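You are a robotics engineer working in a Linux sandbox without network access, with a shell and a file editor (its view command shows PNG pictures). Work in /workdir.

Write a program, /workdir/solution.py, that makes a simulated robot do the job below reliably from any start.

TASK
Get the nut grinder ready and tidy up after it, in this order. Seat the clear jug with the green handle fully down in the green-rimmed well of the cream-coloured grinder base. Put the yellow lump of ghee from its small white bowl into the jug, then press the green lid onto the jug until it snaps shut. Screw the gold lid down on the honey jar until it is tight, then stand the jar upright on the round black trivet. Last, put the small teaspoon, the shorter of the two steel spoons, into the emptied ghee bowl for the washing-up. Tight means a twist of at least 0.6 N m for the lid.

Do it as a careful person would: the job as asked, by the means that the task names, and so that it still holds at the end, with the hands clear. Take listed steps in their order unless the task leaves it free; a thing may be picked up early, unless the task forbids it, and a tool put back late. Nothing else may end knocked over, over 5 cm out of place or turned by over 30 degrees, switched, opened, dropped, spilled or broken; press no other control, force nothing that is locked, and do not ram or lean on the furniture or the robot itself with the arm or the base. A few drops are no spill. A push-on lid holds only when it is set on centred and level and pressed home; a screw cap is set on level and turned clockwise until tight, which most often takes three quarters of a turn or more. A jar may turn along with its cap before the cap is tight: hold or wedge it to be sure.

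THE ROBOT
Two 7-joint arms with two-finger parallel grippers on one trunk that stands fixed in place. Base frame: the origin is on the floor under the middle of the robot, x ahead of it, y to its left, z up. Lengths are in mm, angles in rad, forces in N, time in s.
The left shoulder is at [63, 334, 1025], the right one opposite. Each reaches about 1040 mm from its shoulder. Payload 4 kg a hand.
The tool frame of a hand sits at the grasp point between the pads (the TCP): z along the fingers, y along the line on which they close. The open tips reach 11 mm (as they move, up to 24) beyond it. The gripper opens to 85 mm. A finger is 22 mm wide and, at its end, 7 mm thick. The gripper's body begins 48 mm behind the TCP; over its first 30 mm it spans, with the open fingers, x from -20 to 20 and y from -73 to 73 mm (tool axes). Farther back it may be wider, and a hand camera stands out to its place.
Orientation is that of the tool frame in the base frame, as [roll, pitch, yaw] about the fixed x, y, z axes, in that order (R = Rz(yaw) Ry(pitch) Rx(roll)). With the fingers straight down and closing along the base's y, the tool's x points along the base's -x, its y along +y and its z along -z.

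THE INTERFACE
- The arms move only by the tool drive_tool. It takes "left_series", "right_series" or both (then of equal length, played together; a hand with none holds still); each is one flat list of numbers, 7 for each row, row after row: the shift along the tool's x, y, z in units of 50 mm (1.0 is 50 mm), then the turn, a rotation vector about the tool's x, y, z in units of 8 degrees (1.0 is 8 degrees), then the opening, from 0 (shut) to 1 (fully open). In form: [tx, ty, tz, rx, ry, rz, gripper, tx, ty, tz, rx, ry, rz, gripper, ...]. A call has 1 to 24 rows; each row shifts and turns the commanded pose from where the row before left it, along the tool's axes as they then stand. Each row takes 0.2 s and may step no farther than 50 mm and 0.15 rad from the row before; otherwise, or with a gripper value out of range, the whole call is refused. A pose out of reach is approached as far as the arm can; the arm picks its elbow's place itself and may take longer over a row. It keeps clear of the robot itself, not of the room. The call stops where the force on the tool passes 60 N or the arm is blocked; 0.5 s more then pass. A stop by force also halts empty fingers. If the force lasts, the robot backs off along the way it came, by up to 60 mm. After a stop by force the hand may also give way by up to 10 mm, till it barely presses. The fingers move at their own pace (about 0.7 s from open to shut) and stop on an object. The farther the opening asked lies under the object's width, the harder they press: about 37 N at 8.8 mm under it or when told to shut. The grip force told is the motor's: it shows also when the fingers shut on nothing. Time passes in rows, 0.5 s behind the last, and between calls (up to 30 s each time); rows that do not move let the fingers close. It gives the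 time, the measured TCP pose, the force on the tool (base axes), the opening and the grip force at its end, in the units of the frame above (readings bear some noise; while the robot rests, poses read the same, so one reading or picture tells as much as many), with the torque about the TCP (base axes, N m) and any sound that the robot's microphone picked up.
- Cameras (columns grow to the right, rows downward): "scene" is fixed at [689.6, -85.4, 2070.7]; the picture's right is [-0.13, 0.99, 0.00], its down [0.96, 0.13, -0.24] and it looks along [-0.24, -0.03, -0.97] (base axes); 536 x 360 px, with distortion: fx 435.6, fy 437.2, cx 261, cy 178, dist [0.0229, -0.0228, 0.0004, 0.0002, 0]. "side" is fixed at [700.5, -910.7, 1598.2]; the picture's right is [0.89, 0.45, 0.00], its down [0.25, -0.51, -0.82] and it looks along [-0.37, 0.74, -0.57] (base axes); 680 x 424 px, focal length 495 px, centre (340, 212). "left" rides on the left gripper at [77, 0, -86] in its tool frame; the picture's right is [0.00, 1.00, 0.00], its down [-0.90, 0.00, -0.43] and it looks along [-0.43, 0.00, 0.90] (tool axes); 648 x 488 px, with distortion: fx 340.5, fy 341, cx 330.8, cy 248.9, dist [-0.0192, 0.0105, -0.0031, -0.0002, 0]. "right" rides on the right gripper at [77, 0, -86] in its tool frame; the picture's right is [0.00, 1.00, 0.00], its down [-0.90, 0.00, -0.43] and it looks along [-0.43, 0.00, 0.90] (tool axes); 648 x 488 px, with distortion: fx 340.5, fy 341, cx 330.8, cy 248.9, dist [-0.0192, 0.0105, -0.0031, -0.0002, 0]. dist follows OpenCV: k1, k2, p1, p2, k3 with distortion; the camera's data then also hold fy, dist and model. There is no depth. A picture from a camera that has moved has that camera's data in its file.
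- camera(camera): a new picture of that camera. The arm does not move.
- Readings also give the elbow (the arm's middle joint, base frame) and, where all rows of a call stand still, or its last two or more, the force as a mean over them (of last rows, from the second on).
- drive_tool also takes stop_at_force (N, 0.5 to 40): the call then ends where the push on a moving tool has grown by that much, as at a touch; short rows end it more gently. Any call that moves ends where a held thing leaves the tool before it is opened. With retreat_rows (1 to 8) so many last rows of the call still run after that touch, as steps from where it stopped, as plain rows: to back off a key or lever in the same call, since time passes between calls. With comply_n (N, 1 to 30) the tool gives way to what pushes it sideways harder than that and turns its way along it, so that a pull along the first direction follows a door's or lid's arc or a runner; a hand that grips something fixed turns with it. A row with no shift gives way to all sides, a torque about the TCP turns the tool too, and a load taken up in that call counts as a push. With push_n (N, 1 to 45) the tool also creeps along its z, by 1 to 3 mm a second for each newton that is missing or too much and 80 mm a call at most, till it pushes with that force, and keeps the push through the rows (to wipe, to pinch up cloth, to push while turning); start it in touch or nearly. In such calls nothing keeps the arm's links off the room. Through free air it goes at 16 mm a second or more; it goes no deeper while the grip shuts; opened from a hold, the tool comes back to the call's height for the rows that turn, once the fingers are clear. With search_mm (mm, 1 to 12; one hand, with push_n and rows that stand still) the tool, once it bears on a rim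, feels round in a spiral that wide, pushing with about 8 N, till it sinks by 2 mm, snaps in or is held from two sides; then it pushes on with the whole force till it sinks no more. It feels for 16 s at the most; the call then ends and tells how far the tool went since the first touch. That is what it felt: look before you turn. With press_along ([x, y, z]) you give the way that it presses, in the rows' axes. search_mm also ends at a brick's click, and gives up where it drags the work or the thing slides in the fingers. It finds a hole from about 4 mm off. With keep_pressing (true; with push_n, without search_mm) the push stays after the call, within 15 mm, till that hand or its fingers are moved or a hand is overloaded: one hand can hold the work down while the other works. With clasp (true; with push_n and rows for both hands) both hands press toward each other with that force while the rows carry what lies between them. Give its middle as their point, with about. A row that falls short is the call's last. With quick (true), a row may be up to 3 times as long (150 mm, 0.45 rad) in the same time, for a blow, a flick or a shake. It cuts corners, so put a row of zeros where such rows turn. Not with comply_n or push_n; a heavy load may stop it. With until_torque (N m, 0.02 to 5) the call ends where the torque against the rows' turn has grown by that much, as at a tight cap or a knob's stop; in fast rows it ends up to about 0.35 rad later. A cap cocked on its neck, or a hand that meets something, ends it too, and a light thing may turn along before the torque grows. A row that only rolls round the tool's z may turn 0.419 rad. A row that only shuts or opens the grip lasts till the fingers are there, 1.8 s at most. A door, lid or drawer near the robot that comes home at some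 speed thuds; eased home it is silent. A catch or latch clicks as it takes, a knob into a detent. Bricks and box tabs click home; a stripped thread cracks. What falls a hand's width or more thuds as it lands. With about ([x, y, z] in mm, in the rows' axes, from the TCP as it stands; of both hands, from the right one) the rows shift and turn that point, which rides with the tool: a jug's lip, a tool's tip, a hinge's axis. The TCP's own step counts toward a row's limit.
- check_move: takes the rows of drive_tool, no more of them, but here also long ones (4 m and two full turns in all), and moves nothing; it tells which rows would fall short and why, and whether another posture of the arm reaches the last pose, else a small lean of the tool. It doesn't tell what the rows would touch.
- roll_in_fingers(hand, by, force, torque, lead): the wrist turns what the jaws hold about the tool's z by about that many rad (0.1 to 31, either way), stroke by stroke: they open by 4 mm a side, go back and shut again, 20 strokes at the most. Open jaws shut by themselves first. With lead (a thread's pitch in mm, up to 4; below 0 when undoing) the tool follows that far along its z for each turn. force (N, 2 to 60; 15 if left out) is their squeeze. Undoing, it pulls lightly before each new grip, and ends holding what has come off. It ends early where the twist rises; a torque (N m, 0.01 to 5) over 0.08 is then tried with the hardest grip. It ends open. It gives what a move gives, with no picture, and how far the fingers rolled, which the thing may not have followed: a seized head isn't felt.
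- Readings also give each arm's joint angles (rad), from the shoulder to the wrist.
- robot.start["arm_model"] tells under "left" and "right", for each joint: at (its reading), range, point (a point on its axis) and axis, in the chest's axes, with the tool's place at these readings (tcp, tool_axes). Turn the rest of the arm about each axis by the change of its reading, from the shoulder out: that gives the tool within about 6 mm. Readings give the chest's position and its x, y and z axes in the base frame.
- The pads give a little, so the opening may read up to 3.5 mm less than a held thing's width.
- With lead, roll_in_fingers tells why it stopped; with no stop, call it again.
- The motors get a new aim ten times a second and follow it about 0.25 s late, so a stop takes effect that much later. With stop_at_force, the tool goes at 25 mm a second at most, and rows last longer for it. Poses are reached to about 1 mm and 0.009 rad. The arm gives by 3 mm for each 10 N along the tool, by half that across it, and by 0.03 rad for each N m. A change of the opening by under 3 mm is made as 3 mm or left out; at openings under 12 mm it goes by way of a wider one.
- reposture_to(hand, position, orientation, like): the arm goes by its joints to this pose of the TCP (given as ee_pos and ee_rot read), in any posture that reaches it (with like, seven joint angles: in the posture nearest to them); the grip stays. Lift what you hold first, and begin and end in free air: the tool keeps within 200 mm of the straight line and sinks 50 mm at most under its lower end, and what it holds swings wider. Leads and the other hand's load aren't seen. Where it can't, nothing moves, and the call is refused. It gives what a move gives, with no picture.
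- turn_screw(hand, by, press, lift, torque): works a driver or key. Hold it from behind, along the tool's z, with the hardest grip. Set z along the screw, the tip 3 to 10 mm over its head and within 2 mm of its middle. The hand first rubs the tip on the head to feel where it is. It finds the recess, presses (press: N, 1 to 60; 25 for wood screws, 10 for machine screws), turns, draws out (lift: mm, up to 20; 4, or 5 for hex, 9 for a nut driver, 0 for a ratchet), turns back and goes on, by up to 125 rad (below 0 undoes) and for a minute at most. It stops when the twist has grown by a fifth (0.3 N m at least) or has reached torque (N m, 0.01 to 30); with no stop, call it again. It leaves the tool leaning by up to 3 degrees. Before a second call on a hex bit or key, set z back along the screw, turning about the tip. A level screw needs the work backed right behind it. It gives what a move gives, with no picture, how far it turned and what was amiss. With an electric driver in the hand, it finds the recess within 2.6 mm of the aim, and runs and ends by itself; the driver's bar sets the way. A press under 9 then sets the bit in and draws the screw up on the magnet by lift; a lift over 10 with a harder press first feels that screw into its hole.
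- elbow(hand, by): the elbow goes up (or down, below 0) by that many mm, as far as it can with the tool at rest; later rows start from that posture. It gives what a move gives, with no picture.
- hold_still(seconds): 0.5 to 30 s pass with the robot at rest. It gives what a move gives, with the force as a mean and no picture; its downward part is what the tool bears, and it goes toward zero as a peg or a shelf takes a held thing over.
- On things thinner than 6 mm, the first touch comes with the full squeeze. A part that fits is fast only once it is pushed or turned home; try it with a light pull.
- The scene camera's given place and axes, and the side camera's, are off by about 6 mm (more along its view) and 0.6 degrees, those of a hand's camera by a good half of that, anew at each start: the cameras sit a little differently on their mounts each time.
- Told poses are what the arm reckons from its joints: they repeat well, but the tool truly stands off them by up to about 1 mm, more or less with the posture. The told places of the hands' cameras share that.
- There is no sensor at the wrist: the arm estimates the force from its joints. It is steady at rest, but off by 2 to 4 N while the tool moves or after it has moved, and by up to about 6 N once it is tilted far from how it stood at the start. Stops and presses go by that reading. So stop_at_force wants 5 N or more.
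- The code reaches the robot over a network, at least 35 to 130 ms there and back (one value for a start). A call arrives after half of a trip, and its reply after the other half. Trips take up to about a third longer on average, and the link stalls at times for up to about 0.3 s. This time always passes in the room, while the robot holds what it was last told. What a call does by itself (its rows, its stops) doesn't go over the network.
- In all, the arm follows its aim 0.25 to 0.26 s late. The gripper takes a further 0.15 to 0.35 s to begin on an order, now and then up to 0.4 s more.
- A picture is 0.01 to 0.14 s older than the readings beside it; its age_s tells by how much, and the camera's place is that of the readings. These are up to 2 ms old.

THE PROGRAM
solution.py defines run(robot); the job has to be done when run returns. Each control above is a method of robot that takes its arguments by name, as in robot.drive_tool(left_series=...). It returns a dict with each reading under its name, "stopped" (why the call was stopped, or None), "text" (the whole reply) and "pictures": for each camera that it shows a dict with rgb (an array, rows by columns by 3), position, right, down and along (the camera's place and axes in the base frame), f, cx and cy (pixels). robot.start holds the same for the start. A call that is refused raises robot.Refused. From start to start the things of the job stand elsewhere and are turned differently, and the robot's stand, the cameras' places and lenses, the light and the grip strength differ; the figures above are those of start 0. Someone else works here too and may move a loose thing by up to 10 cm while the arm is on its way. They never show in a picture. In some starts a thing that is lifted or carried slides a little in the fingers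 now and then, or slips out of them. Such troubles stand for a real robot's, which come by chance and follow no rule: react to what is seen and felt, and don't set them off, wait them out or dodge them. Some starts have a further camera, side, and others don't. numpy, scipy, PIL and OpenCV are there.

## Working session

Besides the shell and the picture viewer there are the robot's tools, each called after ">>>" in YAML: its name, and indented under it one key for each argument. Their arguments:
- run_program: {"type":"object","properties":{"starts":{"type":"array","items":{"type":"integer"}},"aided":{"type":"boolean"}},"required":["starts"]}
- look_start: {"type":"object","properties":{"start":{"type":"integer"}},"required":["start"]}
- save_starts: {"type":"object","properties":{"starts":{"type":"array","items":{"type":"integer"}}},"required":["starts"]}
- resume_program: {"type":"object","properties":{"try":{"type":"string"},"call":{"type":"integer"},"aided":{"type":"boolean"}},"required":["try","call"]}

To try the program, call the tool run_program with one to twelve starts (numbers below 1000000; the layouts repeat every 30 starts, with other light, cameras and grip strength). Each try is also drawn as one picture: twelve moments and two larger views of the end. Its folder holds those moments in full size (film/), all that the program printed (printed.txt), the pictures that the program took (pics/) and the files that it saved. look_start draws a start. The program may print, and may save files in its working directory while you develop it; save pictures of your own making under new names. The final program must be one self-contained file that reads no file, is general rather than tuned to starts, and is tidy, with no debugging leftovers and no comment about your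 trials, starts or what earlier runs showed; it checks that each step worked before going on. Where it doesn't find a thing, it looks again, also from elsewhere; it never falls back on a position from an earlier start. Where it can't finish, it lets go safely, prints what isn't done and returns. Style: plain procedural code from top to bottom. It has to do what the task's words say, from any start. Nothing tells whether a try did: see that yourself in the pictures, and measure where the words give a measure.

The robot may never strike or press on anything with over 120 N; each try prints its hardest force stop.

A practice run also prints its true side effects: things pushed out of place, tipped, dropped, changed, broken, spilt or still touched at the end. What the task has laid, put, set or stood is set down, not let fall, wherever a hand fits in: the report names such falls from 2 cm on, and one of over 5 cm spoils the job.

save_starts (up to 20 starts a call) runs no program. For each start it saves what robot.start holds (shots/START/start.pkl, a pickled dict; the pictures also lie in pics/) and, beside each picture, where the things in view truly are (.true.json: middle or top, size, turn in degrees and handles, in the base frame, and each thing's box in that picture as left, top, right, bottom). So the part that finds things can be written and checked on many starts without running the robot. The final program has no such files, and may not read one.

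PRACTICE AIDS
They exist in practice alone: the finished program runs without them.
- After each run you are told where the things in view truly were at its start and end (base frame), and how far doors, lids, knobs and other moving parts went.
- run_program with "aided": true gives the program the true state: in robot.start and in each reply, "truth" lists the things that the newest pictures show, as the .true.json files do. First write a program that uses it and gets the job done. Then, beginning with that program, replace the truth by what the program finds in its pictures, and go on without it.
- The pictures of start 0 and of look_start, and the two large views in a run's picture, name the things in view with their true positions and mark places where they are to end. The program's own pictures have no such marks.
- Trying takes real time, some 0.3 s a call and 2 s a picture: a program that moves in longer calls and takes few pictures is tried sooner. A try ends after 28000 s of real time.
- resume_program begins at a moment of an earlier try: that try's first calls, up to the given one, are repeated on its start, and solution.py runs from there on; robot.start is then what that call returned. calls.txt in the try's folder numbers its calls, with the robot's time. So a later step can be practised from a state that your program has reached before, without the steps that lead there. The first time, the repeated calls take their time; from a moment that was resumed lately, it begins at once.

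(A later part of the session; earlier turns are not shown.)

```bash
cd /workdir; ls; ls dev; cat dev/aided.py
```

```text
dev
m0.png
m1.png
m2.png
mont.py
pics
pk.py
runs
shots
solution.py
start0
summ.py
z0.png
aided.py
base.py
cal0.pkl
e1.py
e2.py
e3.py
e4.py
e5.py
e6.py
e7.py
meas.py
vis0.py
import pickle
import numpy as np
import cv2
from scipy.spatial.transform import Rotation as Rot

S = {}
TABLE = 900.0
SHOULDER = {"left": np.array([60.0, 330.0, 1025.0]), "right": np.array([60.0, -330.0, 1025.0])}
FLIP = np.diag([1.0, -1.0, -1.0])
CAMERA = np.array([77.0, 0.0, -86.0])
HIGH = TABLE + 265
UP = np.array([0.0, 0.0, 1.0])

class Setback(Exception):
    pass

def rotvec(v):
    return Rot.from_rotvec(np.asarray(v, float)).as_matrix()
def wrap(a):
    return (a + 180.0) % 360.0 - 180.0
def unit(deg):
    return np.array([np.cos(np.radians(deg)), np.sin(np.radians(deg))])
def angle(v):
    return np.degrees(np.arctan2(v[1], v[0]))
def at(xy, z):
    return np.array([xy[0], xy[1], z], float)
norm = np.linalg.norm

def note(reply):
    S.update({k: v for k, v in reply.items() if k.startswith(("left_", "right_")) or k == "time"})
    S["heard"] += " ".join(l for l in reply["text"].split("\n") if l.startswith("heard"))
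    return reply
def pose(hand):
    return np.array(S[hand + "_ee_pos"], float), Rot.from_euler("xyz", S[hand + "_ee_rot"]).as_matrix()
def outward(hand, p):
    return angle(np.asarray(p)[:2] - SHOULDER[hand][:2])
def orient(heading, lean=(0.0, 0.0)):
    return rotvec(np.radians([lean[1], -lean[0], 0.0])) @ rotvec([0, 0, np.radians(heading)]) @ FLIP
def split(R):
    z = R[:, 2]
    n = np.hypot(z[0], z[1])
    lean = np.degrees(np.arctan2(n, -z[2])) * z[:2] / max(n, 1e-9)
    return angle((orient(0, lean) @ FLIP).T @ R[:, 0]), lean
def stretch(hand, p, R):
    return norm(p - 309.5 * R[:, 2] - SHOULDER[hand])
def within_reach(hand, p, R):
    heading, lean = split(R)
    for extra in range(60):
        R = orient(heading, lean + extra * unit(outward(hand, p)))
        if stretch(hand, p, R) < 715:
            break
    return R

def rows_between(hand, p0, R0, p1, R1, step, turn):
    h0, l0 = split(R0)
    h1, l1 = split(R1)
    a0, a1 = outward(hand, p0), outward(hand, p1)
    dh = wrap(h1 - a1) - wrap(h0 - a0) + wrap(a1 - a0)
    n = max(1, int(np.ceil(max(norm(p1 - p0) / step, np.radians(abs(dh) + norm(l1 - l0)) / turn))))
    rows, p, R = [], p0, R0
    for i in range(1, n + 1):
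        q, Q = p0 + (p1 - p0) * i / n, orient(h0 + dh * i / n, l0 + (l1 - l0) * i / n)
        rows.append([*(R.T @ (q - p) / 50), *(Rot.from_matrix(R.T @ Q).as_rotvec() / np.radians(8)), S["grip"][hand]])
        p, R = q, Q
    return rows

def report(tag, hand, r):
    extra = [l[:110] for l in r["text"].split("\n") if not l.startswith(("left_", "right_", "time", "chest", "left joints", "right joints", "truth"))]
    print(f"{r['time']} {tag} {hand[0]} {r[hand+'_ee_pos']} F{r[hand+'_force']} w{r[hand+'_grip_width']} f{r[hand+'_finger_force']} {extra or ''}")

def drive(hand, rows, **kw):
    for i in range(0, len(rows), 24):
        r = note(S["robot"].drive_tool(**{hand + "_series": [float(x) for row in rows[i:i + 24] for x in row]}, **kw))
        if r["stopped"]:
            break
    return r

def move(hand, p=None, R=None, step=45.0, turn=0.14, **kw):
    p0, R0 = S["aim"][hand]
    p = p0 if p is None else np.array(p, float)
    R = R0 if R is None else R
    r = drive(hand, rows_between(hand, p0, R0, p, R, step, turn), **kw)
    p1, R1 = pose(hand)
    err = Rot.from_matrix(R1 @ R.T).as_rotvec()
    report("move" + (" SHORT %s %s" % (np.round(p1 - p), np.round(err, 2)) if not r["stopped"] and (norm(p1 - p) > 4 or norm(err) > 0.03) else ""), hand, r)
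    if r["stopped"] and "row's line" in r["stopped"]:
        d = (p - p0) / max(norm(p - p0), 1e-6)
        S["aim"][hand] = (p0 + d * ((p1 - p0) @ d), R if norm(err) < 0.03 else R1)
        return True
    if r["stopped"]:
        S["aim"][hand] = (p1, R1)
        if "torque grew" in r["stopped"]:
            return True
        raise Setback(r["stopped"])
    k = 0.25 if norm(p1 - p) < 2 and norm(S[hand + "_force"]) < 3 else 0.0
    if norm(p1 - p) > 20 or norm(err) > 0.1:
        k = 1.0
    S["aim"][hand] = (p + k * (p1 - p), rotvec(k * err) @ R)
    return False

def shift(hand, d, **kw):
    return move(hand, S["aim"][hand][0] + d, **kw)

def grip(hand, mm):
    S["grip"][hand] = float(np.clip(mm / 85.0, 0, 1))
    report(f"grip {mm:.0f}", hand, drive(hand, [[0, 0, 0, 0, 0, 0, S["grip"][hand]]]))
    return S[hand + "_grip_width"]

def rise(hand, z=HIGH, step=45.0):
    p, R = S["aim"][hand]
    if p[2] < z - 3:
        move(hand, at(p, z), within_reach(hand, at(p, z), R), step)

def travel(hand, p, R, z=HIGH, step=45.0):
    p0 = S["aim"][hand][0]
    if norm((p - p0)[:2]) > 70:
        rise(hand, z, step)
        if p[2] < z - 3:
            move(hand, at(p, z), within_reach(hand, at(p, z), R), step)
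    move(hand, p, R, step)

def park(hand):
    p = SHOULDER[hand] * [1, 1.4, 1] + [290, 0, 175]
    travel(hand, p, orient(outward(hand, p)))

def snap(hand, tag):
    r = note(S["robot"].camera(camera=hand))
    pic = dict(r["pictures"][hand])
    pic["pose"] = pose(hand); pic["hand"] = hand; pic["width"] = S[hand + "_grip_width"]
    for t in r.get("truth") or []:
        old = S["truth"].get(t["name"])
        if old and "centre" in t and norm(np.subtract(old["centre"], t["centre"])) > 4 and t["name"] not in ("grinder beater", "nut grinder cord"):
            print("    truth:", t["name"], old["centre"], "->", t["centre"], t.get("yaw"), t.get("tilt"))
        S["truth"][t["name"]] = t
    pic["truth"] = dict(S["truth"])
    S["n"] += 1
    pickle.dump(pic, open(f"{S['n']:03d}_{tag}.pkl", "wb"))
    return pic

def look(hand, xy, z, tag, spin=0.0, tilt=None):
    az = outward(hand, xy)
    if tilt is None:
        tilt = np.clip((norm(np.asarray(xy)[:2] - SHOULDER[hand][:2]) - 240) / 7, 0, 20)
    R = orient(az + spin, tilt * unit(az))
    for _ in range(2):
        R = within_reach(hand, at(xy, z) - R @ CAMERA, R)
    travel(hand, at(xy, z) - R @ CAMERA, R)
    return snap(hand, tag)

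def true(name):
    t = S["truth"][name]
    c = np.array(t.get("centre", t.get("top")))
    if name == "grinder jug":
        c[:2] -= 22.5 * unit(t["yaw"])
    return c[:2], t.get("yaw"), c[2]

def survey():
    for hand, s in (("right", -1), ("left", 1)):
        for k, (x, y, h, spin, tilt) in enumerate([(480, 330, 400, 0, 22), (560, 230, 380, 75, 12), (620, 330, 380, 0, 0 if 0 else 8), (500, 70, 400, 0, 30), (470, 180, 380, -75, 12)]):
            look(hand, (x, s * y), TABLE + h, f"survey_{hand}", s * spin, tilt)
        park(hand)

def seat_jug():
    hand = "right"
    well = true("grinder well")[0]
    look(hand, well, TABLE + 300, "well")
    look(hand, true("grinder jug")[0], TABLE + 320, "jug")
    jug, handle, _ = true("grinder jug")
    options = []
    for side in (90, -90):
        for a in range(60, 301, 15):
            for goal in (165, 180, 195):
                s0, s1 = wrap(handle + a + side - outward(hand, jug)), wrap(goal + a + side - outward(hand, well))
                options.append((max(abs(s0), abs(s1)) + 0.2 * abs(s0 - s1), a, side, goal))
    _, a, side, goal = min(options)
    R = orient(handle + a + side, -3 * unit(handle + a))
    p = at(jug + 60 * unit(handle + a), TABLE + 98)
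    grip(hand, 32)
    move(hand, p + 55 * UP, R)
    snap(hand, "jug_pre")
    if norm(true("grinder jug")[0] - jug) > 4: raise Setback("moved")
    if move(hand, p, R, step=5, stop_at_force=6): raise Setback("touch")
    if not 1.5 < grip(hand, 0) < 6: raise Setback("missed")
    snap(hand, "jug_grip")
    shift(hand, 25 * UP, step=10)
    snap(hand, "jug_up")
    shift(hand, 80 * UP, step=20)
    R = orient(goal + a + side, -3 * unit(goal + a))
    move(hand, at(well + 60 * unit(goal + a), p[2] + 105), R, step=25, turn=0.1)
    snap(hand, "jug_over")
    print("  jug", true("grinder jug"), S["truth"]["grinder jug"]["tilt"], well)
    shift(hand, at(true("grinder well")[0] - true("grinder jug")[0], -8), step=10)
    shift(hand, -35 * UP, step=3, stop_at_force=7)
    snap(hand, "jug_down")
    grip(hand, 25)
    shift(hand, 60 * UP, step=20)
    look(hand, well, TABLE + 370, "jug_seated")
    print("  jug", true("grinder jug"))
    if abs(true("grinder jug")[2] - 1029) > 2: raise Setback("not seated")
    park(hand)

def put_ghee():
    hand = "left"
    look(hand, true("grinder jug")[0], TABLE + 370, "jug_seated")
    look(hand, true("ghee lump")[0], TABLE + 220, "ghee")
    ghee = true("ghee lump")[0]
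    R = orient(outward(hand, ghee))
    grip(hand, 60)
    move(hand, at(ghee, TABLE + 85), R)
    snap(hand, "ghee_pre")
    if norm(true("ghee lump")[0] - ghee) > 4: raise Setback("moved")
    if move(hand, at(ghee, TABLE + 39), R, step=5, stop_at_force=5): shift(hand, 2 * UP)
    for w in np.arange(53, 25, -3.1):
        grip(hand, w)
        if S[hand + "_finger_force"] > 3: break
    shift(hand, 45 * UP, step=10)
    snap(hand, "ghee_up")
    if true("ghee lump")[2] < 945: raise Setback("missed")
    jug = true("grinder jug")[0]
    az = outward(hand, jug)
    p = at(jug, TABLE + 240)
    travel(hand, p, within_reach(hand, p, orient(az, 12 * unit(az))), z=TABLE + 240, step=25)
    snap(hand, "ghee_over")
    p = at(true("grinder jug")[0], TABLE + 163)
    R = within_reach(hand, p, orient(az))
    move(hand, p + 25 * UP, within_reach(hand, p + 25 * UP, R), step=15)
    move(hand, p, R, step=5, stop_at_force=5)
    grip(hand, 55)
    snap(hand, "ghee_let")
    grip(hand, 35)
    rise(hand, step=20)
    look(hand, jug, TABLE + 370, "ghee_in")
    park(hand)

def close_jug():
    hand = "right"
    look(hand, true("grinder jug")[0], TABLE + 370, "jug_filled")
    grip(hand, 85)
    look(hand, true("grinder lid")[0], TABLE + 260, "glid")
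    lid = true("grinder lid")[0]
    p = at(lid, TABLE + 38)
    R = within_reach(hand, p, orient(outward(hand, lid)))
    grip(hand, 55)
    move(hand, p + 50 * UP, within_reach(hand, p + 50 * UP, R))
    snap(hand, "glid_pre")
    if norm(true("grinder lid")[0] - lid) > 4: raise Setback("moved")
    move(hand, p, R, step=5, stop_at_force=6)
    if not 28 < grip(hand, 0) < 37: raise Setback("missed")
    snap(hand, "glid_grip")
    rise(hand, p[2] + 30, step=10)
    snap(hand, "glid_up")
    rise(hand, p[2] + 205, step=25)
    jug = true("grinder jug")[0]
    R = rotvec([0, 0, np.radians(outward(hand, jug) - outward(hand, lid))]) @ R
    move(hand, at(jug, p[2] + 200), R, step=25)
    snap(hand, "glid_over")
    print("  lid", true("grinder lid"), S["truth"]["grinder lid"]["tilt"], true("grinder jug"))
    shift(hand, at(true("grinder jug")[0] - true("grinder lid")[0], -10), step=10)
    shift(hand, -25 * UP, step=2, stop_at_force=5)
    S["heard"] = ""
    for k in range(9):
        shift(hand, -2 * UP)
        if "snap" in S["heard"] or S[hand + "_force"][2] > 32: break
    grip(hand, 55)
    shift(hand, 60 * UP)
    look(hand, jug, TABLE + 390, "glid_on")
    print("  lid", true("grinder lid"), S["heard"])
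    park(hand)

def side_heading(xy):
    d = norm(xy - SHOULDER["left"][:2])
    return outward("left", xy) - np.degrees(np.arccos(np.clip((d * d + 303 ** 2 - 305 ** 2) / (2 * d * 303), -1, 1)))

def sideways(psi):
    return orient(psi, 78 * unit(psi))

def repose(p, R, side):
    w = p - 309.5 * R[:, 2]
    az = np.radians(outward("left", w))
    like = [-az, 0.5, 0, 2.2, az - np.radians(split(R)[0]), -1.4, 0] if side else [-az, 0.1, 0, 1.3, 0, 1.7, 0]
    r = note(S["robot"].reposture_to(hand="left", position=[float(x) for x in p], orientation=[float(x) for x in Rot.from_matrix(R).as_euler("xyz")], like=[float(x) for x in like]))
    report("repose", "left", r); print(S["left_joint angles"])
    S["aim"]["left"] = (p, R) if norm(pose("left")[0] - p) < 3 else pose("left")

def close_jar():
    grip("left", 85)
    look("left", true("trivet")[0], TABLE + 330, "trivet")
    look("left", true("honey jar")[0], TABLE + 290, "jar")
    park("left")
    hand = "right"
    grip(hand, 76)
    look(hand, true("lid")[0], TABLE + 240, "lid")
    lid, jar, well, trivet = true("lid")[0], true("honey jar")[0], true("grinder well")[0], true("trivet")[0]
    heading = angle(lid - jar) if norm(lid - jar) < 160 else outward(hand, lid)
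    p, R = at(lid, TABLE + 21), orient(heading)
    move(hand, p + 110 * UP, within_reach(hand, p + 110 * UP, R))
    move(hand, p + 45 * UP, R)
    snap(hand, "lid_pre")
    if norm(true("lid")[0] - lid) > 4: raise Setback("moved")
    move(hand, p, R, step=5, stop_at_force=6)
    if not 55 < grip(hand, 0) < 62: raise Setback("missed")
    snap(hand, "lid_grip")
    shift(hand, 25 * UP, step=10)
    snap(hand, "lid_up")
    wait = at(well + [-40, -20], HIGH)
    travel(hand, wait, orient(-20), step=30)
    snap(hand, "lid_wait")
    psi = side_heading(jar)
    R = sideways(psi)
    p = at(jar, TABLE + 47)
    repose(p - 80 * R[:, 2] + 170 * UP, R, True)
    move("left", p - 80 * R[:, 2], R, step=25)
    snap("left", "jar_pre")
    if norm(true("honey jar")[0] - jar) > 4: raise Setback("moved")
    move("left", p, R, step=10)
    if not 64 < grip("left", 0) < 72: raise Setback("missed")
    snap("left", "jar_grip")
    spot = jar
    if norm(jar - well) < 225 or norm(jar - SHOULDER["right"][:2]) > 630:
        spot = well + 235 * unit(angle(trivet - well))
        psi = side_heading(spot)
        shift("left", 10 * UP, step=5)
        move("left", at(spot, TABLE + 57), sideways(psi), step=15, turn=0.07)
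        shift("left", -18 * UP, step=2, stop_at_force=6)
        snap("left", "jar_spot")
    first, last = psi + 35, max(psi - 35, outward(hand, spot) - 168)
    print("psi", psi, first, last)
    R = orient(first)
    move(hand, at(spot, HIGH) + [0, -30, 0], within_reach(hand, at(spot, HIGH), orient((first + last) / 2)), step=25)
    move(hand, at(spot, TABLE + 150), orient((first + last) / 2), step=25)
    move(hand, at(spot, TABLE + 130), R, step=15)
    snap("left", "both")
    snap("right", "both_r")
    print("  ", true("lid"), true("honey jar"))
    shift(hand, at(true("honey jar")[0] - true("lid")[0], -10), step=10)
    shift(hand, -20 * UP, step=2, stop_at_force=5)
    snap("left", "touch")
    print("  ", true("lid"), true("honey jar"))
    p = S["aim"][hand][0] - 2.5 * UP
    move(hand, p)
    twist = lambda: (S["right_moment"][2] - S["left_moment"][2]) / 2
    zero, total, tight = twist(), 0, False
    for stroke in range(14):
        h = first
        while h > last + 0.5 and not tight:
            d = min(h - last, 8 if twist() - zero < 0.3 else 2)
            h -= d; total += d; p = p - d / 100 * UP
            S["aim"][hand] = (S["aim"][hand][0], S["aim"][hand][1])
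            drive(hand, rows_between(hand, *S["aim"][hand], p, orient(h), 45, 0.14)); S["aim"][hand] = (p, orient(h))
            print(f"   turn {total:.0f} twist {twist() - zero:.2f} z {S['right_ee_pos'][2]} Fz {S['right_force'][2]} lw {S['left_grip_width']}")
            tight = twist() - zero > 0.9
        grip(hand, 68)
        if tight: break
        move(hand, p + 2.5 * UP, orient(first))
        grip(hand, 0)
        move(hand, p)
    move(hand, p + 40 * UP, orient(psi), step=15)
    snap("left", "screwed")
    print("  ", true("lid"), true("honey jar"))
    park(hand)
    trivet = true("trivet")[0]
    shift("left", 32 * UP, step=10)
    psi = min(psi, side_heading(trivet))
    move("left", at(trivet, TABLE + 79), sideways(psi), step=20, turn=0.07)
    snap("left", "jar_over")
    shift("left", at(true("trivet")[0] - true("honey jar")[0], 0), step=10)
    shift("left", -25 * UP, step=2, stop_at_force=6)
    grip("left", 85)
    shift("left", -75 * S["aim"]["left"][1][:, 2], step=15)
    snap("left", "jar_stood")
    shift("left", 170 * UP)
    p = at((350, 462), 1200)
    repose(p, orient(outward("left", p)), False)
    look("left", trivet, TABLE + 340, "jar_done")

def put_spoon():
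    look("left", true("ghee bowl")[0], TABLE + 260, "bowl")
    park("left")
    hand = "right"
    grip(hand, 85)
    look(hand, true("teaspoon")[0], TABLE + 350, "spoon")
    c, yaw, _ = true("teaspoon")
    R = orient(yaw + 180)
    p = at(c + 5 * unit(yaw), TABLE + 25.5)
    grip(hand, 28)
    move(hand, at(p, HIGH), within_reach(hand, at(p, HIGH), R))
    move(hand, p + 60 * UP, R)
    snap(hand, "spoon_pre")
    if norm(true("teaspoon")[0] - c) > 4: raise Setback("moved")
    if move(hand, p, R, step=5, stop_at_force=6): shift(hand, 2 * UP)
    if not 2 < grip(hand, 0) < 14: raise Setback("missed")
    snap(hand, "spoon_grip")
    shift(hand, 30 * UP, step=10)
    snap(hand, "spoon_up")
    bowl = true("ghee bowl")[0]
    az = outward(hand, bowl)
    for lean in range(35, 70):
        R = orient(az, lean * unit(az))
        goal = at(bowl, TABLE + 12) + R @ np.array([52, 0, -16.0]) - at(6 * unit(az), 0)
        if stretch(hand, goal + 20 * UP, R) < 720: break
    print("lean", lean)
    over = goal + 70 * UP
    rise(hand, step=30)
    move(hand, at(over, HIGH) - at(80 * unit(az), 0), within_reach(hand, at(over, HIGH) - at(80 * unit(az), 0), R), step=30)
    move(hand, over, within_reach(hand, over, R), step=20)
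    snap(hand, "spoon_over")
    move(hand, goal + 20 * UP, R, step=10)
    move(hand, goal - 12 * UP, R, step=2, stop_at_force=5)
    snap(hand, "spoon_down"); print("  ", S["truth"]["teaspoon"])
    grip(hand, 25)
    snap(hand, "spoon_let"); print("  ", S["truth"]["teaspoon"])
    shift(hand, -80 * R[:, 2], step=20)
    park(hand)
    look("left", bowl, TABLE + 260, "spoon_done")
    park("left")

def run(robot):
    S.clear()
    S.update(robot=robot, heard="", n=0, truth={t["name"]: t for t in robot.start["truth"]})
    note(robot.start)
    S["aim"] = {h: pose(h) for h in SHOULDER}
    S["grip"] = {h: 1.0 for h in SHOULDER}
    park("left")
    survey()
    for step in (seat_jug, put_ghee, close_jug, close_jar, put_spoon):
        for attempt in range(3):
            print("=====", step.__name__)
            try:
                step()
                break
            except Setback as e:
                print("SETBACK", e)
                for h in SHOULDER:
                    snap(h, "setback")
                snap("scene", "setback_scene") if 0 else robot.camera(camera="scene")
                if str(e) not in ("moved", "missed") or step == close_jar:
                    return
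                for h in SHOULDER:
                    grip(h, 60); rise(h)
```

```bash
cd /workdir; cat dev/vis0.py; cat dev/meas.py; cat pk.py; cat mont.py; cat summ.py
```

```text
import numpy as np, cv2, pickle
from scipy.spatial.transform import Rotation as Rot
from scipy.optimize import least_squares

def rotvec(v):
    return Rot.from_rotvec(np.asarray(v, float)).as_matrix()

def view(pic, fix=np.zeros(7)):
    axes = np.array([pic["right"], pic["down"], pic["along"]], float)
    u, _, vt = np.linalg.svd(axes)
    axes = u @ vt
    s = 1 + fix[6]
    return {"rgb": pic["rgb"], "at": np.array(pic["position"], float) + fix[:3] @ axes, "axes": rotvec(fix[3:6]) @ axes,
            "f": s * np.array([pic["f"], pic.get("fy", pic["f"])]), "c": np.array([pic["cx"], pic["cy"]], float),
            "dist": np.array(pic.get("dist", np.zeros(5)), float)}

def bend(n, d):
    x, y = n[..., 0], n[..., 1]
    r2 = np.minimum(x * x + y * y, 2.5)
    k = 1 + r2 * (d[0] + r2 * (d[1] + r2 * d[4]))
    return np.stack([x * k + 2 * d[2] * x * y + d[3] * (r2 + 2 * x * x), y * k + d[2] * (r2 + 2 * y * y) + 2 * d[3] * x * y], -1)

def project(v, P):
    q = (np.asarray(P, float) - v["at"]) @ v["axes"].T
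    return bend(q[..., :2] / np.maximum(q[..., 2:], 1e-3), v["dist"]) * v["f"] + v["c"]

def rays(v, px):
    m = (np.asarray(px, float) - v["c"]) / v["f"]
    n = m
    for _ in range(4):
        n = n + m - bend(n, v["dist"])
    return np.concatenate([n, np.ones_like(n[..., :1])], -1) @ v["axes"]

def on_level(v, px, z):
    d = rays(v, px)
    return v["at"] + d * ((z - v["at"][2]) / d[..., 2:])

def sample(v, P, img=None):
    px = np.clip(project(v, P), -50, 5000).astype(np.float32)
    img = v["rgb"].astype(np.float32) if img is None else img
    return cv2.remap(img, px[..., 0], px[..., 1], cv2.INTER_LINEAR, borderValue=(np.nan,)*4)

def grid(centre, half, z, res=1.0):
    t = np.arange(-half, half + 1e-6, res)
    X, Y = np.meshgrid(centre[0] + t, centre[1] + t, indexing="ij")
    return np.stack([X, Y, np.full_like(X, z)], -1)

def matches(views, centre, z, reach):
    G = grid(centre, 330, z)
    tex = []
    for v in views:
        g = sample(v, G)
        bad = ~(g.max(-1) < 150)
        g = np.nan_to_num(np.log(g[..., 0] + 15), nan=4.0)
        tex.append((cv2.GaussianBlur(g, (0, 0), 1.2) - cv2.GaussianBlur(g, (0, 0), 6), cv2.blur(bad.astype(np.float32), (49, 49)) < 0.005))
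    out = []
    h = 18
    for a in range(len(views)):
        for b in range(a + 1, len(views)):
            for i in range(40, 621, 28):
                for j in range(40, 621, 28):
                    if not (tex[a][1][i, j] and tex[b][1][i, j]):
                        continue
                    m = cv2.matchTemplate(tex[b][0][i - h - reach:i + h + reach + 1, j - h - reach:j + h + reach + 1], tex[a][0][i - h:i + h + 1, j - h:j + h + 1], cv2.TM_CCOEFF_NORMED)
                    r, c = np.unravel_index(m.argmax(), m.shape)
                    if m[r, c] < 0.7 or min(r, c) == 0 or max(r, c) == 2 * reach:
                        continue
                    dr = (m[r + 1, c] - m[r - 1, c]) / (4 * m[r, c] - 2 * m[r + 1, c] - 2 * m[r - 1, c])
                    dc = (m[r, c + 1] - m[r, c - 1]) / (4 * m[r, c] - 2 * m[r, c + 1] - 2 * m[r, c - 1])
                    out.append([a, b, *project(views[a], G[i, j]), *project(views[b], G[i, j] + [r + dr - reach, c + dc - reach, 0])])
    return np.array(out)

def calibrate(pics, centre, z0=900.0, zsig=5.0, fsig=0.003):
    x = np.zeros(8)
    sig = np.array([3, 3, 4, .006, .006, .006, fsig, zsig])
    for reach in (18, 4):
        M = matches([view(p, x[:7]) for p in pics], centre, z0 + x[7], reach)
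        def res(x):
            A, B = np.zeros((len(M), 3)), np.zeros((len(M), 3))
            for k, p in enumerate(pics):
                v = view(p, x[:7])
                A[M[:, 0] == k] = on_level(v, M[M[:, 0] == k, 2:4], z0 + x[7])
                B[M[:, 1] == k] = on_level(v, M[M[:, 1] == k, 4:6], z0 + x[7])
            return np.concatenate([(A - B)[:, :2].ravel(), 2 * x / sig])
        r0 = res(x)
        s = least_squares(res, x, loss="soft_l1", f_scale=1.0, x_scale=sig)
        x = s.x
        print(len(M), np.median(abs(r0)).round(2), np.median(abs(s.fun)).round(2), x.round(4))
    return x
from vis0 import *
cal=pickle.load(open('/workdir/dev/cal0.pkl','rb'))
def ld(run,n,hand): 
    return view(pickle.load(open(f'/workdir/runs/{run}/{n}.pkl','rb')),cal[hand][:7])
def tile(v,c,z,half,radii,size=520,gam=0.7,label=''):
    res=2*half/(size-1)
    g=np.nan_to_num(sample(v,grid(c,half,z,res)))
    g=(255*(g/255)**gam).astype(np.uint8)[:size,:size].copy()
    for r in radii:
        for a in np.radians(np.arange(0,360,10)):
            cv2.circle(g,(int(round((half+r*np.cos(a))/res)),int(round((half+r*np.sin(a))/res))),1,(255,0,0),-1)
    cv2.putText(g,f'{label} z{z} r{radii}',(4,16),0,0.5,(0,255,255),1)
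    return g
def vtile(v,c,dirn,half,zc,size=520,gam=0.7,label=''):
    t=np.linspace(-half,half,size)
    Z,U=np.meshgrid(zc-t,t,indexing='ij')
    P=np.stack([c[0]+U*dirn[0],c[1]+U*dirn[1],Z],-1)
    g=np.nan_to_num(sample(v,P)); g=(255*(g/255)**gam).astype(np.uint8).copy()
    for u in range(-half//10*10+10,half,10):
        for z in range(int(zc-half)//10*10+10,int(zc+half),10):
            cv2.circle(g,(int((u+half)/2/half*(size-1)),int((zc+half-z)/2/half*(size-1))),1,(255,0,0) if u and z%50 else (0,255,0),-1)
    cv2.putText(g,label,(4,16),0,0.5,(0,255,255),1)
    return g
def save(T,cols,out):
    while len(T)%cols: T.append(np.zeros_like(T[0]))
    cv2.imwrite(out,np.vstack([np.hstack(T[i:i+cols]) for i in range(0,len(T),cols)])[...,::-1])
if __name__=='__main__':
    a='003_start0'; b='004_start0'
    T=[tile(ld(a,'well_top','right'),(480,-190),988,80,[54,60],label='well'),
       tile(ld(a,'jug_top','right'),(570,-400),1010,110,[59,62],label='jug'),
       vtile(ld(b,'jug_side','right'),(570,-400),(np.cos(np.radians(140)),np.sin(np.radians(140))),80,960,label='jug side'),
       tile(ld(a,'glid','right'),(620,-70),910,80,[67],label='glid'),
       tile(ld(a,'ghee','left'),(585,285),949,70,[57],label='bowl'),
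       tile(ld(a,'lid','left'),(460,110),914,40,[30],label='lid'),
       tile(ld(a,'jar_top','left'),(486,-28),996,50,[27],label='jar'),
       vtile(ld(a,'jar_side','left'),(486,-28),(1,0),70,950,label='jar side'),
       tile(ld(a,'spoon','right'),(630,-230),905,80,[70],label='spoon')]
    save(T,3,'/workdir/m0.png')
import pickle,sys,glob
from PIL import Image
from mont import mont
run=sorted(glob.glob('/workdir/runs/*'))[-1] if sys.argv[1]=='last' else glob.glob('/workdir/runs/'+sys.argv[1]+'*')[0]
fs=[]
for n in sys.argv[4:]:
    p=pickle.load(open(f'{run}/{n}.pkl','rb')); Image.fromarray(p['rgb']).save(f'/tmp/{n}.png'); fs.append(f'/tmp/{n}.png')
mont(fs,'/workdir/m0.png',int(sys.argv[2]),float(sys.argv[3]))
import sys
from PIL import Image, ImageDraw
def mont(files,out,cols=2,scale=1.0):
    ims=[Image.open(f).convert('RGB') for f in files]
    w=int(max(i.width for i in ims)*scale); h=int(max(i.height for i in ims)*scale)
    rows=(len(ims)+cols-1)//cols
    W=Image.new('RGB',(w*cols,h*rows))
    for k,(i,f) in enumerate(zip(ims,files)):
        i=i.resize((int(i.width*scale),int(i.height*scale)),Image.LANCZOS)
        ImageDraw.Draw(i).text((3,3),f[-40:],fill=(0,255,255))
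        W.paste(i,((k%cols)*w,(k//cols)*h))
    W.save(out)
if __name__=='__main__':
    mont(sys.argv[4:],sys.argv[1],int(sys.argv[2]),float(sys.argv[3]))
import pickle, json, glob, sys
import numpy as np
def truth(s):
    D={}
    for f in glob.glob(f'shots/{s}/pics/*.true.json'):
        for t in json.load(open(f))['things']: D[t['name']]=t
    return D
if __name__=='__main__':
  for s in range(30):
    st=pickle.load(open(f'shots/{s}/start.pkl','rb'))
    D=truth(s)
    w=np.array(D['grinder well']['top'])
    def r(n):
        if n not in D: return '?'
        t=D[n]; c=np.array(t['centre'])-w
        return f"{c[0]:4.0f},{c[1]:4.0f},{t.get('yaw',0):4.0f}"
    p=st['pictures']['scene']
    print(f"{s:2d}",'side' in st['pictures'], w, '|jug',r('grinder jug'),'|jar',r('honey jar'),'|triv',r('trivet'),'|sp',r('teaspoon'),'|bowl',r('ghee bowl'),'|lid',r('lid'),'|glid',r('grinder lid'), '| cam',p['position'].round(),p['f'])
```

```bash
cd /workdir; ls runs; ls runs/011_start3; tail -30 runs/011_start3/printed.txt | cut -c1-220; python summ.py
```

```text
003_start0
004_start0
005_start0
006_start0
007_start0
008_start0
009_start0
010_start0
011_start3
001_survey_right.pkl
002_survey_right.pkl
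003_survey_right.pkl
004_survey_right.pkl
005_survey_right.pkl
006_survey_left.pkl
007_survey_left.pkl
008_survey_left.pkl
009_survey_left.pkl
010_survey_left.pkl
011_well.pkl
012_jug.pkl
013_jug_pre.pkl
014_jug_grip.pkl
015_jug_up.pkl
016_jug_over.pkl
017_jug_down.pkl
018_jug_seated.pkl
019_jug_seated.pkl
020_ghee.pkl
021_ghee_pre.pkl
022_setback.pkl
023_setback.pkl
calls.txt
film
film.png
pics
printed.txt
solution.py
    truth: date [652.0, 331.0, 915.0] -> [663.0, 352.0, 922.0] 11.0 39
95.7 grip 60 l [490.8, 380.1, 1012.9] F[2.0, 0.1, 2.1] w60.5 f0.1 ['head pan, tilt: [0.143, 0.801]']
96.9 move l [533.5, 385.1, 985.4] F[2.0, -0.9, 1.4] w60.5 f0.0 ['head pan, tilt: [0.143, 0.801]']
    truth: date [663.0, 352.0, 922.0] -> [607.0, 313.0, 941.0] 90.0 7
    truth: date [607.0, 313.0, 941.0] -> [629.0, 347.0, 937.0] 35.0 12
    truth: date [629.0, 347.0, 937.0] -> [643.0, 330.0, 934.0] 32.0 23
    truth: date [643.0, 330.0, 934.0] -> [621.0, 305.0, 923.0] 74.0 32
    truth: date [621.0, 305.0, 923.0] -> [624.0, 279.0, 947.0] 87.0 26
    truth: date [624.0, 279.0, 947.0] -> [663.0, 352.0, 922.0] 11.0 39
    truth: date [663.0, 352.0, 922.0] -> [652.0, 331.0, 915.0] 0.0 3
99.6 move l [533.4, 384.6, 938.4] F[0.3, 0.2, 1.1] w60.5 f0.1 ['head pan, tilt: [0.143, 0.801]']
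100.8 grip 53 l [533.8, 384.9, 939.3] F[1.1, 1.4, 1.9] w53.1 f0.1 ['head pan, tilt: [0.143, 0.801]']
102.1 grip 50 l [533.8, 384.9, 939.5] F[0.8, 1.5, 2.4] w50.8 f1.1 ['head pan, tilt: [0.143, 0.801]']
103.3 grip 47 l [534.0, 384.7, 940.3] F[-0.1, 1.7, 3.2] w46.7 f3.6 ['head pan, tilt: [0.143, 0.801]']
104.4 move l [534.0, 384.8, 966.6] F[0.9, -0.5, -1.0] w45.5 f0.1 ['head pan, tilt: [0.143, 0.801]', 'stopped in row 4 (left hand): the held thing left the tool; the commanded pose is now the measured one']
SETBACK stopped in row 4 (left hand): the held thing left the tool; the commanded pose is now the measured one
    truth: date [652.0, 331.0, 915.0] -> [629.0, 347.0, 937.0] 35.0 12
    truth: date [629.0, 347.0, 937.0] -> [607.0, 313.0, 941.0] 90.0 7
    truth: date [607.0, 313.0, 941.0] -> [643.0, 330.0, 934.0] 32.0 23
    truth: date [643.0, 330.0, 934.0] -> [621.0, 305.0, 923.0] 74.0 32
    truth: date [621.0, 305.0, 923.0] -> [663.0, 352.0, 922.0] 11.0 39
    truth: date [663.0, 352.0, 922.0] -> [652.0, 331.0, 915.0] 0.0 3
    truth: date [652.0, 331.0, 915.0] -> [624.0, 279.0, 947.0] 87.0 26
    truth: date [624.0, 279.0, 947.0] -> [629.0, 347.0, 937.0] 35.0 12
    truth: date [629.0, 347.0, 937.0] -> [607.0, 313.0, 941.0] 90.0 7
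    truth: date [607.0, 313.0, 941.0] -> [643.0, 330.0, 934.0] 32.0 23
    truth: date [643.0, 330.0, 934.0] -> [621.0, 305.0, 923.0] 74.0 32
    truth: date [621.0, 305.0, 923.0] -> [663.0, 352.0, 922.0] 11.0 39
    truth: date [663.0, 352.0, 922.0] -> [652.0, 331.0, 915.0] 0.0 3
    truth: date [652.0, 331.0, 915.0] -> [624.0, 279.0, 947.0] 87.0 26
 0 True [ 480. -190.  973.] |jug   90,-188,  90 |jar    6, 162, 128 |triv  -80, 531,-114 |sp  150, -40,  90 |bowl  105, 475,  90 |lid  -20, 300,  90 |glid  140, 120,  90 | cam [ 690.  -85. 2071.] 435.6
 1 True [ 480. -190.  973.] |jug   90,-188,  90 |jar   16, 217, 170 |triv  -63, 478,-172 |sp  150, -40,  90 |bowl  105, 475,  90 |lid  -20, 300,  90 |glid  140, 120,  90 | cam [ 635.  -61. 2045.] 415.1
 2 True [430. -90. 973.] |jug   90,-188,  90 |jar -135, 218,  17 |triv -102, 482, -80 |sp  150, -40,  90 |bowl  105, 475,  90 |lid  -20, 300,  90 |glid  140, 120,  90 | cam [ 786.  106. 2299.] 487.1
 3 True [430. -90. 973.] |jug   61,-202,   4 |jar -103, 284, -82 |triv  -65, 450,  93 |sp  150, -40,  90 |bowl  105, 475,  90 |lid  -20, 300,  90 |glid  140, 120,  90 | cam [  28.   12. 1503.] 262.7
 4 True [ 530. -140.  973.] |jug   90,-188,  90 |jar  -96, 203,  62 |triv  -65, 506,  98 |sp  150, -40,  90 |bowl  105, 475,  90 |lid  -20, 300,  90 |glid ? | cam [ 714.  114. 2051.] 369.4
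 5 True [ 430. -140.  973.] |jug   48,-189,  85 |jar -115, 169, 118 |triv  -55, 513,  93 |sp  150, -40,  90 |bowl  105, 475,  90 |lid  -20, 300,  90 |glid ? | cam [ 667.   71. 1968.] 476.3
 6 True [ 430. -140.  973.] |jug   90,-188,  90 |jar    3, 163,  31 |triv  -78, 457,  -2 |sp  150, -40,  90 |bowl  105, 475,  90 |lid  -20, 300,  90 |glid ? | cam [ 611.  -10. 1969.] 454.0
 7 True [ 430. -140.  973.] |jug   90,-188,  90 |jar -135, 280,  55 |triv  -90, 475, -38 |sp  150, -40,  90 |bowl  105, 475,  90 |lid  -20, 300,  90 |glid  140, 120,  90 | cam [ 609.   81. 1993.] 462.0
 8 True [ 430. -140.  973.] |jug   90,-188,  90 |jar -125, 133,  -9 |triv -100, 572,  95 |sp  150, -40,  90 |bowl  105, 475,  90 |lid  -20, 300,  90 |glid  140, 120,  90 | cam [ 590.   29. 2029.] 470.0
 9 True [ 430. -140.  973.] |jug   90,-188,  90 |jar  -36, 144,  -4 |triv  -85, 498,-174 |sp  150, -40,  90 |bowl  105, 475,  90 |lid  -20, 300,  90 |glid  140, 120,  90 | cam [ 722. -130. 1941.] 399.9
10 True [ 430. -140.  973.] |jug   90,-188,  90 |jar -139, 172, -75 |triv -102, 501, -84 |sp   -6,-167,  93 |bowl  105, 475,  90 |lid  -20, 300,  90 |glid  140, 120,  90 | cam [ 445.   23. 2019.] 428.8
11 True [480. -90. 973.] |jug   90,-188,  90 |jar  -80, 186, 140 |triv  -78, 500, 132 |sp  150, -40,  90 |bowl  105, 475,  90 |lid  -20, 300,  90 |glid  140, 120,  90 | cam [ 659.  263. 1986.] 384.9
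12 True [ 480. -140.  973.] |jug   90,-188,  90 |jar -140, 292, -80 |triv  -65, 450,  93 |sp  150, -40,  90 |bowl  105, 475,  90 |lid  -20, 300,  90 |glid  140, 120,  90 | cam [  22.    5. 1492.] 275.6
13 True [480. -90. 973.] |jug   90,-188,  90 |jar  -17, 182,  14 |triv  -64, 505, 107 |sp  150, -40,  90 |bowl  105, 475,  90 |lid  -20, 300,  90 |glid  140, 120,  90 | cam [ 789.  363. 2293.] 487.1
14 True [430. -90. 973.] |jug   90,-188,  90 |jar -115, 339, 102 |triv  -92, 506, 165 |sp  150, -40,  90 |bowl  105, 475,  90 |lid  -20, 300,  90 |glid  140, 120,  90 | cam [ 542.  366. 1967.] 378.9
15 True [ 430. -140.  973.] |jug   90,-188,  90 |jar -129, 303,  33 |triv  -71, 480,  13 |sp  150, -40,  90 |bowl  105, 475,  90 |lid  -20, 300,  90 |glid  140, 120,  90 | cam [ 554.  258. 1964.] 388.9
16 True [ 430. -140.  973.] |jug   90,-188,  90 |jar -135, 205,   5 |triv  -92, 458, 155 |sp  150, -40,  90 |bowl  105, 475,  90 |lid  -20, 300,  90 |glid ? | cam [ 556.  -77. 1992.] 370.0
17 True [ 430. -140.  973.] |jug   90,-188,  90 |jar   -6, 188,  -6 |triv  -89, 459,-106 |sp  150, -40,  90 |bowl  105, 475,  90 |lid  -20, 300,  90 |glid  140, 120,  90 | cam [ 641.  184. 1950.] 399.2
18 True [ 430. -140.  973.] |jug   90,-188,  90 |jar -122, 265,  73 |triv  -56, 493, 171 |sp  150, -40,  90 |bowl  105, 475,  90 |lid  -20, 300,  90 |glid ? | cam [ 740.  -70. 1941.] 456.6
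19 True [480. -90. 973.] |jug   90,-188,  90 |jar  -95, 192,  46 |triv  -99, 605, 169 |sp  150, -40,  90 |bowl  105, 475,  90 |lid  -20, 300,  90 |glid  140, 120,  90 | cam [ 641.  231. 2043.] 433.7
20 True [ 430. -190.  973.] |jug   70,-223,   1 |jar   11, 161,  79 |triv  -51, 537, 179 |sp  150, -40,  90 |bowl  105, 475,  90 |lid  -20, 300,  90 |glid ? | cam [ 365.   79. 2036.] 308.7
21 True [430. -90. 973.] |jug   90,-188,  90 |jar -116, 355, -26 |triv -102, 524,-168 |sp  150, -40,  90 |bowl  105, 475,  90 |lid  -20, 300,  90 |glid  140, 120,  90 | cam [ 599.  181. 2007.] 474.2
22 True [ 430. -140.  973.] |jug   92,-211,  89 |jar -128, 260,  -8 |triv  -78, 470, 179 |sp  150, -40,  90 |bowl  105, 475,  90 |lid  -20, 300,  90 |glid  140, 120,  90 | cam [ 532. -314. 2321.] 411.4
23 True [ 480. -140.  973.] |jug   90,-188,  90 |jar -126, 218, -70 |triv  -98, 444,  76 |sp  150, -40,  90 |bowl  105, 475,  90 |lid  -20, 300,  90 |glid  140, 120,  90 | cam [ 534. -300. 2051.] 339.8
24 True [ 430. -140.  973.] |jug   90,-188,  90 |jar   -8, 146,-119 |triv  -77, 467,-178 |sp  150, -40,  90 |bowl  105, 475,  90 |lid  -20, 300,  90 |glid  140, 120,  90 | cam [ 488.  115. 1990.] 367.5
25 True [ 430. -190.  973.] |jug   90,-188,  90 |jar  -81, 211, 110 |triv -100, 614,  96 |sp  150, -40,  90 |bowl  105, 475,  90 |lid  -20, 300,  90 |glid ? | cam [ 671.  -28. 2026.] 468.7
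26 True [ 430. -190.  973.] |jug   90,-188,  90 |jar -120, 184, 170 |triv  -68, 480,-173 |sp  150, -40,  90 |bowl  105, 475,  90 |lid  -20, 300,  90 |glid  140, 120,  90 | cam [ 691. -164. 1949.] 379.5
27 True [ 430. -140.  973.] |jug   90,-188,  90 |jar -132, 363,  60 |triv  -77, 537,   6 |sp  150, -40,  90 |bowl  105, 475,  90 |lid  -20, 300,  90 |glid  140, 120,  90 | cam [ 804. -272. 2276.] 487.1
28 True [ 430. -140.  973.] |jug   90,-188,  90 |jar -113, 138, 109 |triv -106, 588,   5 |sp  150, -40,  90 |bowl  105, 475,  90 |lid  -20, 300,  90 |glid  140, 120,  90 | cam [ 537.  -45. 2042.] 422.6
29 True [ 430. -190.  973.] |jug   56,-208,  91 |jar   16, 137,-178 |triv  -76, 437, -88 |sp  150, -40,  90 |bowl  105, 475,  90 |lid  -20, 300,  90 |glid  140, 120,  90 | cam [ 522.  -54. 1980.] 437.5
```

View /workdir/start0/pics/000_side.png

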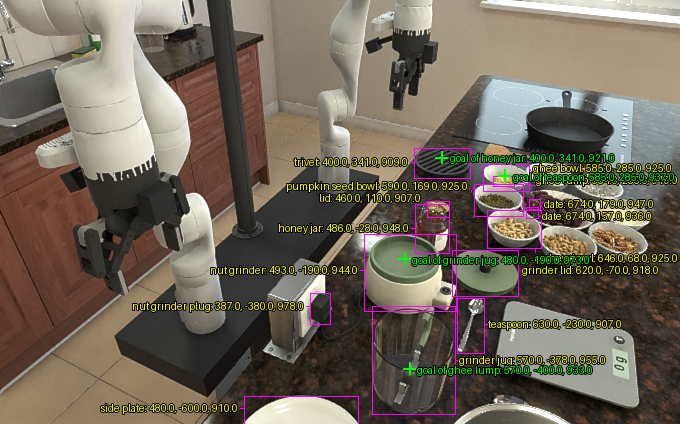

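```bash
cd /workdir; python pk.py 011 2 1.0 020_ghee 021_ghee_pre 022_setback 019_jug_seated; python - <<'E'
import pickle
for n in ['020_ghee','022_setback']:
    p=pickle.load(open(f'runs/011_start3/{n}.pkl','rb'))
    print(p['truth']['ghee lump'],p['truth']['ghee bowl'])
E
grep -n "" runs/011_start3/calls.txt | tail -14 | cut -c1-150
```

```text
{'name': 'ghee lump', 'centre': [534.0, 385.0, 919.0], 'corners': [[509.0, 396.0, 922.0], [527.0, 358.0, 916.0], [561.0, 368.0, 916.0], [544.0, 411.0, 917.0]], 'top_z': 937.0} {'name': 'ghee bowl', 'centre': [535.0, 385.0, 925.0], 'size': [115.0, 114.0, 49.0], 'yaw': 90.0, 'tilt': 0, 'foot_top_z': [900.0, 949.0]}
{'name': 'ghee lump', 'centre': [535.0, 384.0, 919.0], 'corners': [[509.0, 395.0, 922.0], [528.0, 357.0, 916.0], [562.0, 368.0, 916.0], [545.0, 410.0, 917.0]], 'top_z': 937.0} {'name': 'ghee bowl', 'centre': [535.0, 385.0, 925.0], 'size': [115.0, 114.0, 49.0], 'yaw': 90.0, 'tilt': 0, 'foot_top_z': [900.0, 949.0]}
56:56 92.7 s drive_tool
57:57 94.1 s drive_tool
58:58 94.2 s camera
59:59 95.7 s drive_tool
60:60 96.9 s drive_tool
61:61 97.0 s camera
62:62 99.6 s drive_tool
63:63 100.8 s drive_tool
64:64 102.1 s drive_tool
65:65 103.3 s drive_tool
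66:66 104.4 s drive_tool
67:67 104.5 s camera
68:68 104.7 s camera
69:69 104.8 s camera
```

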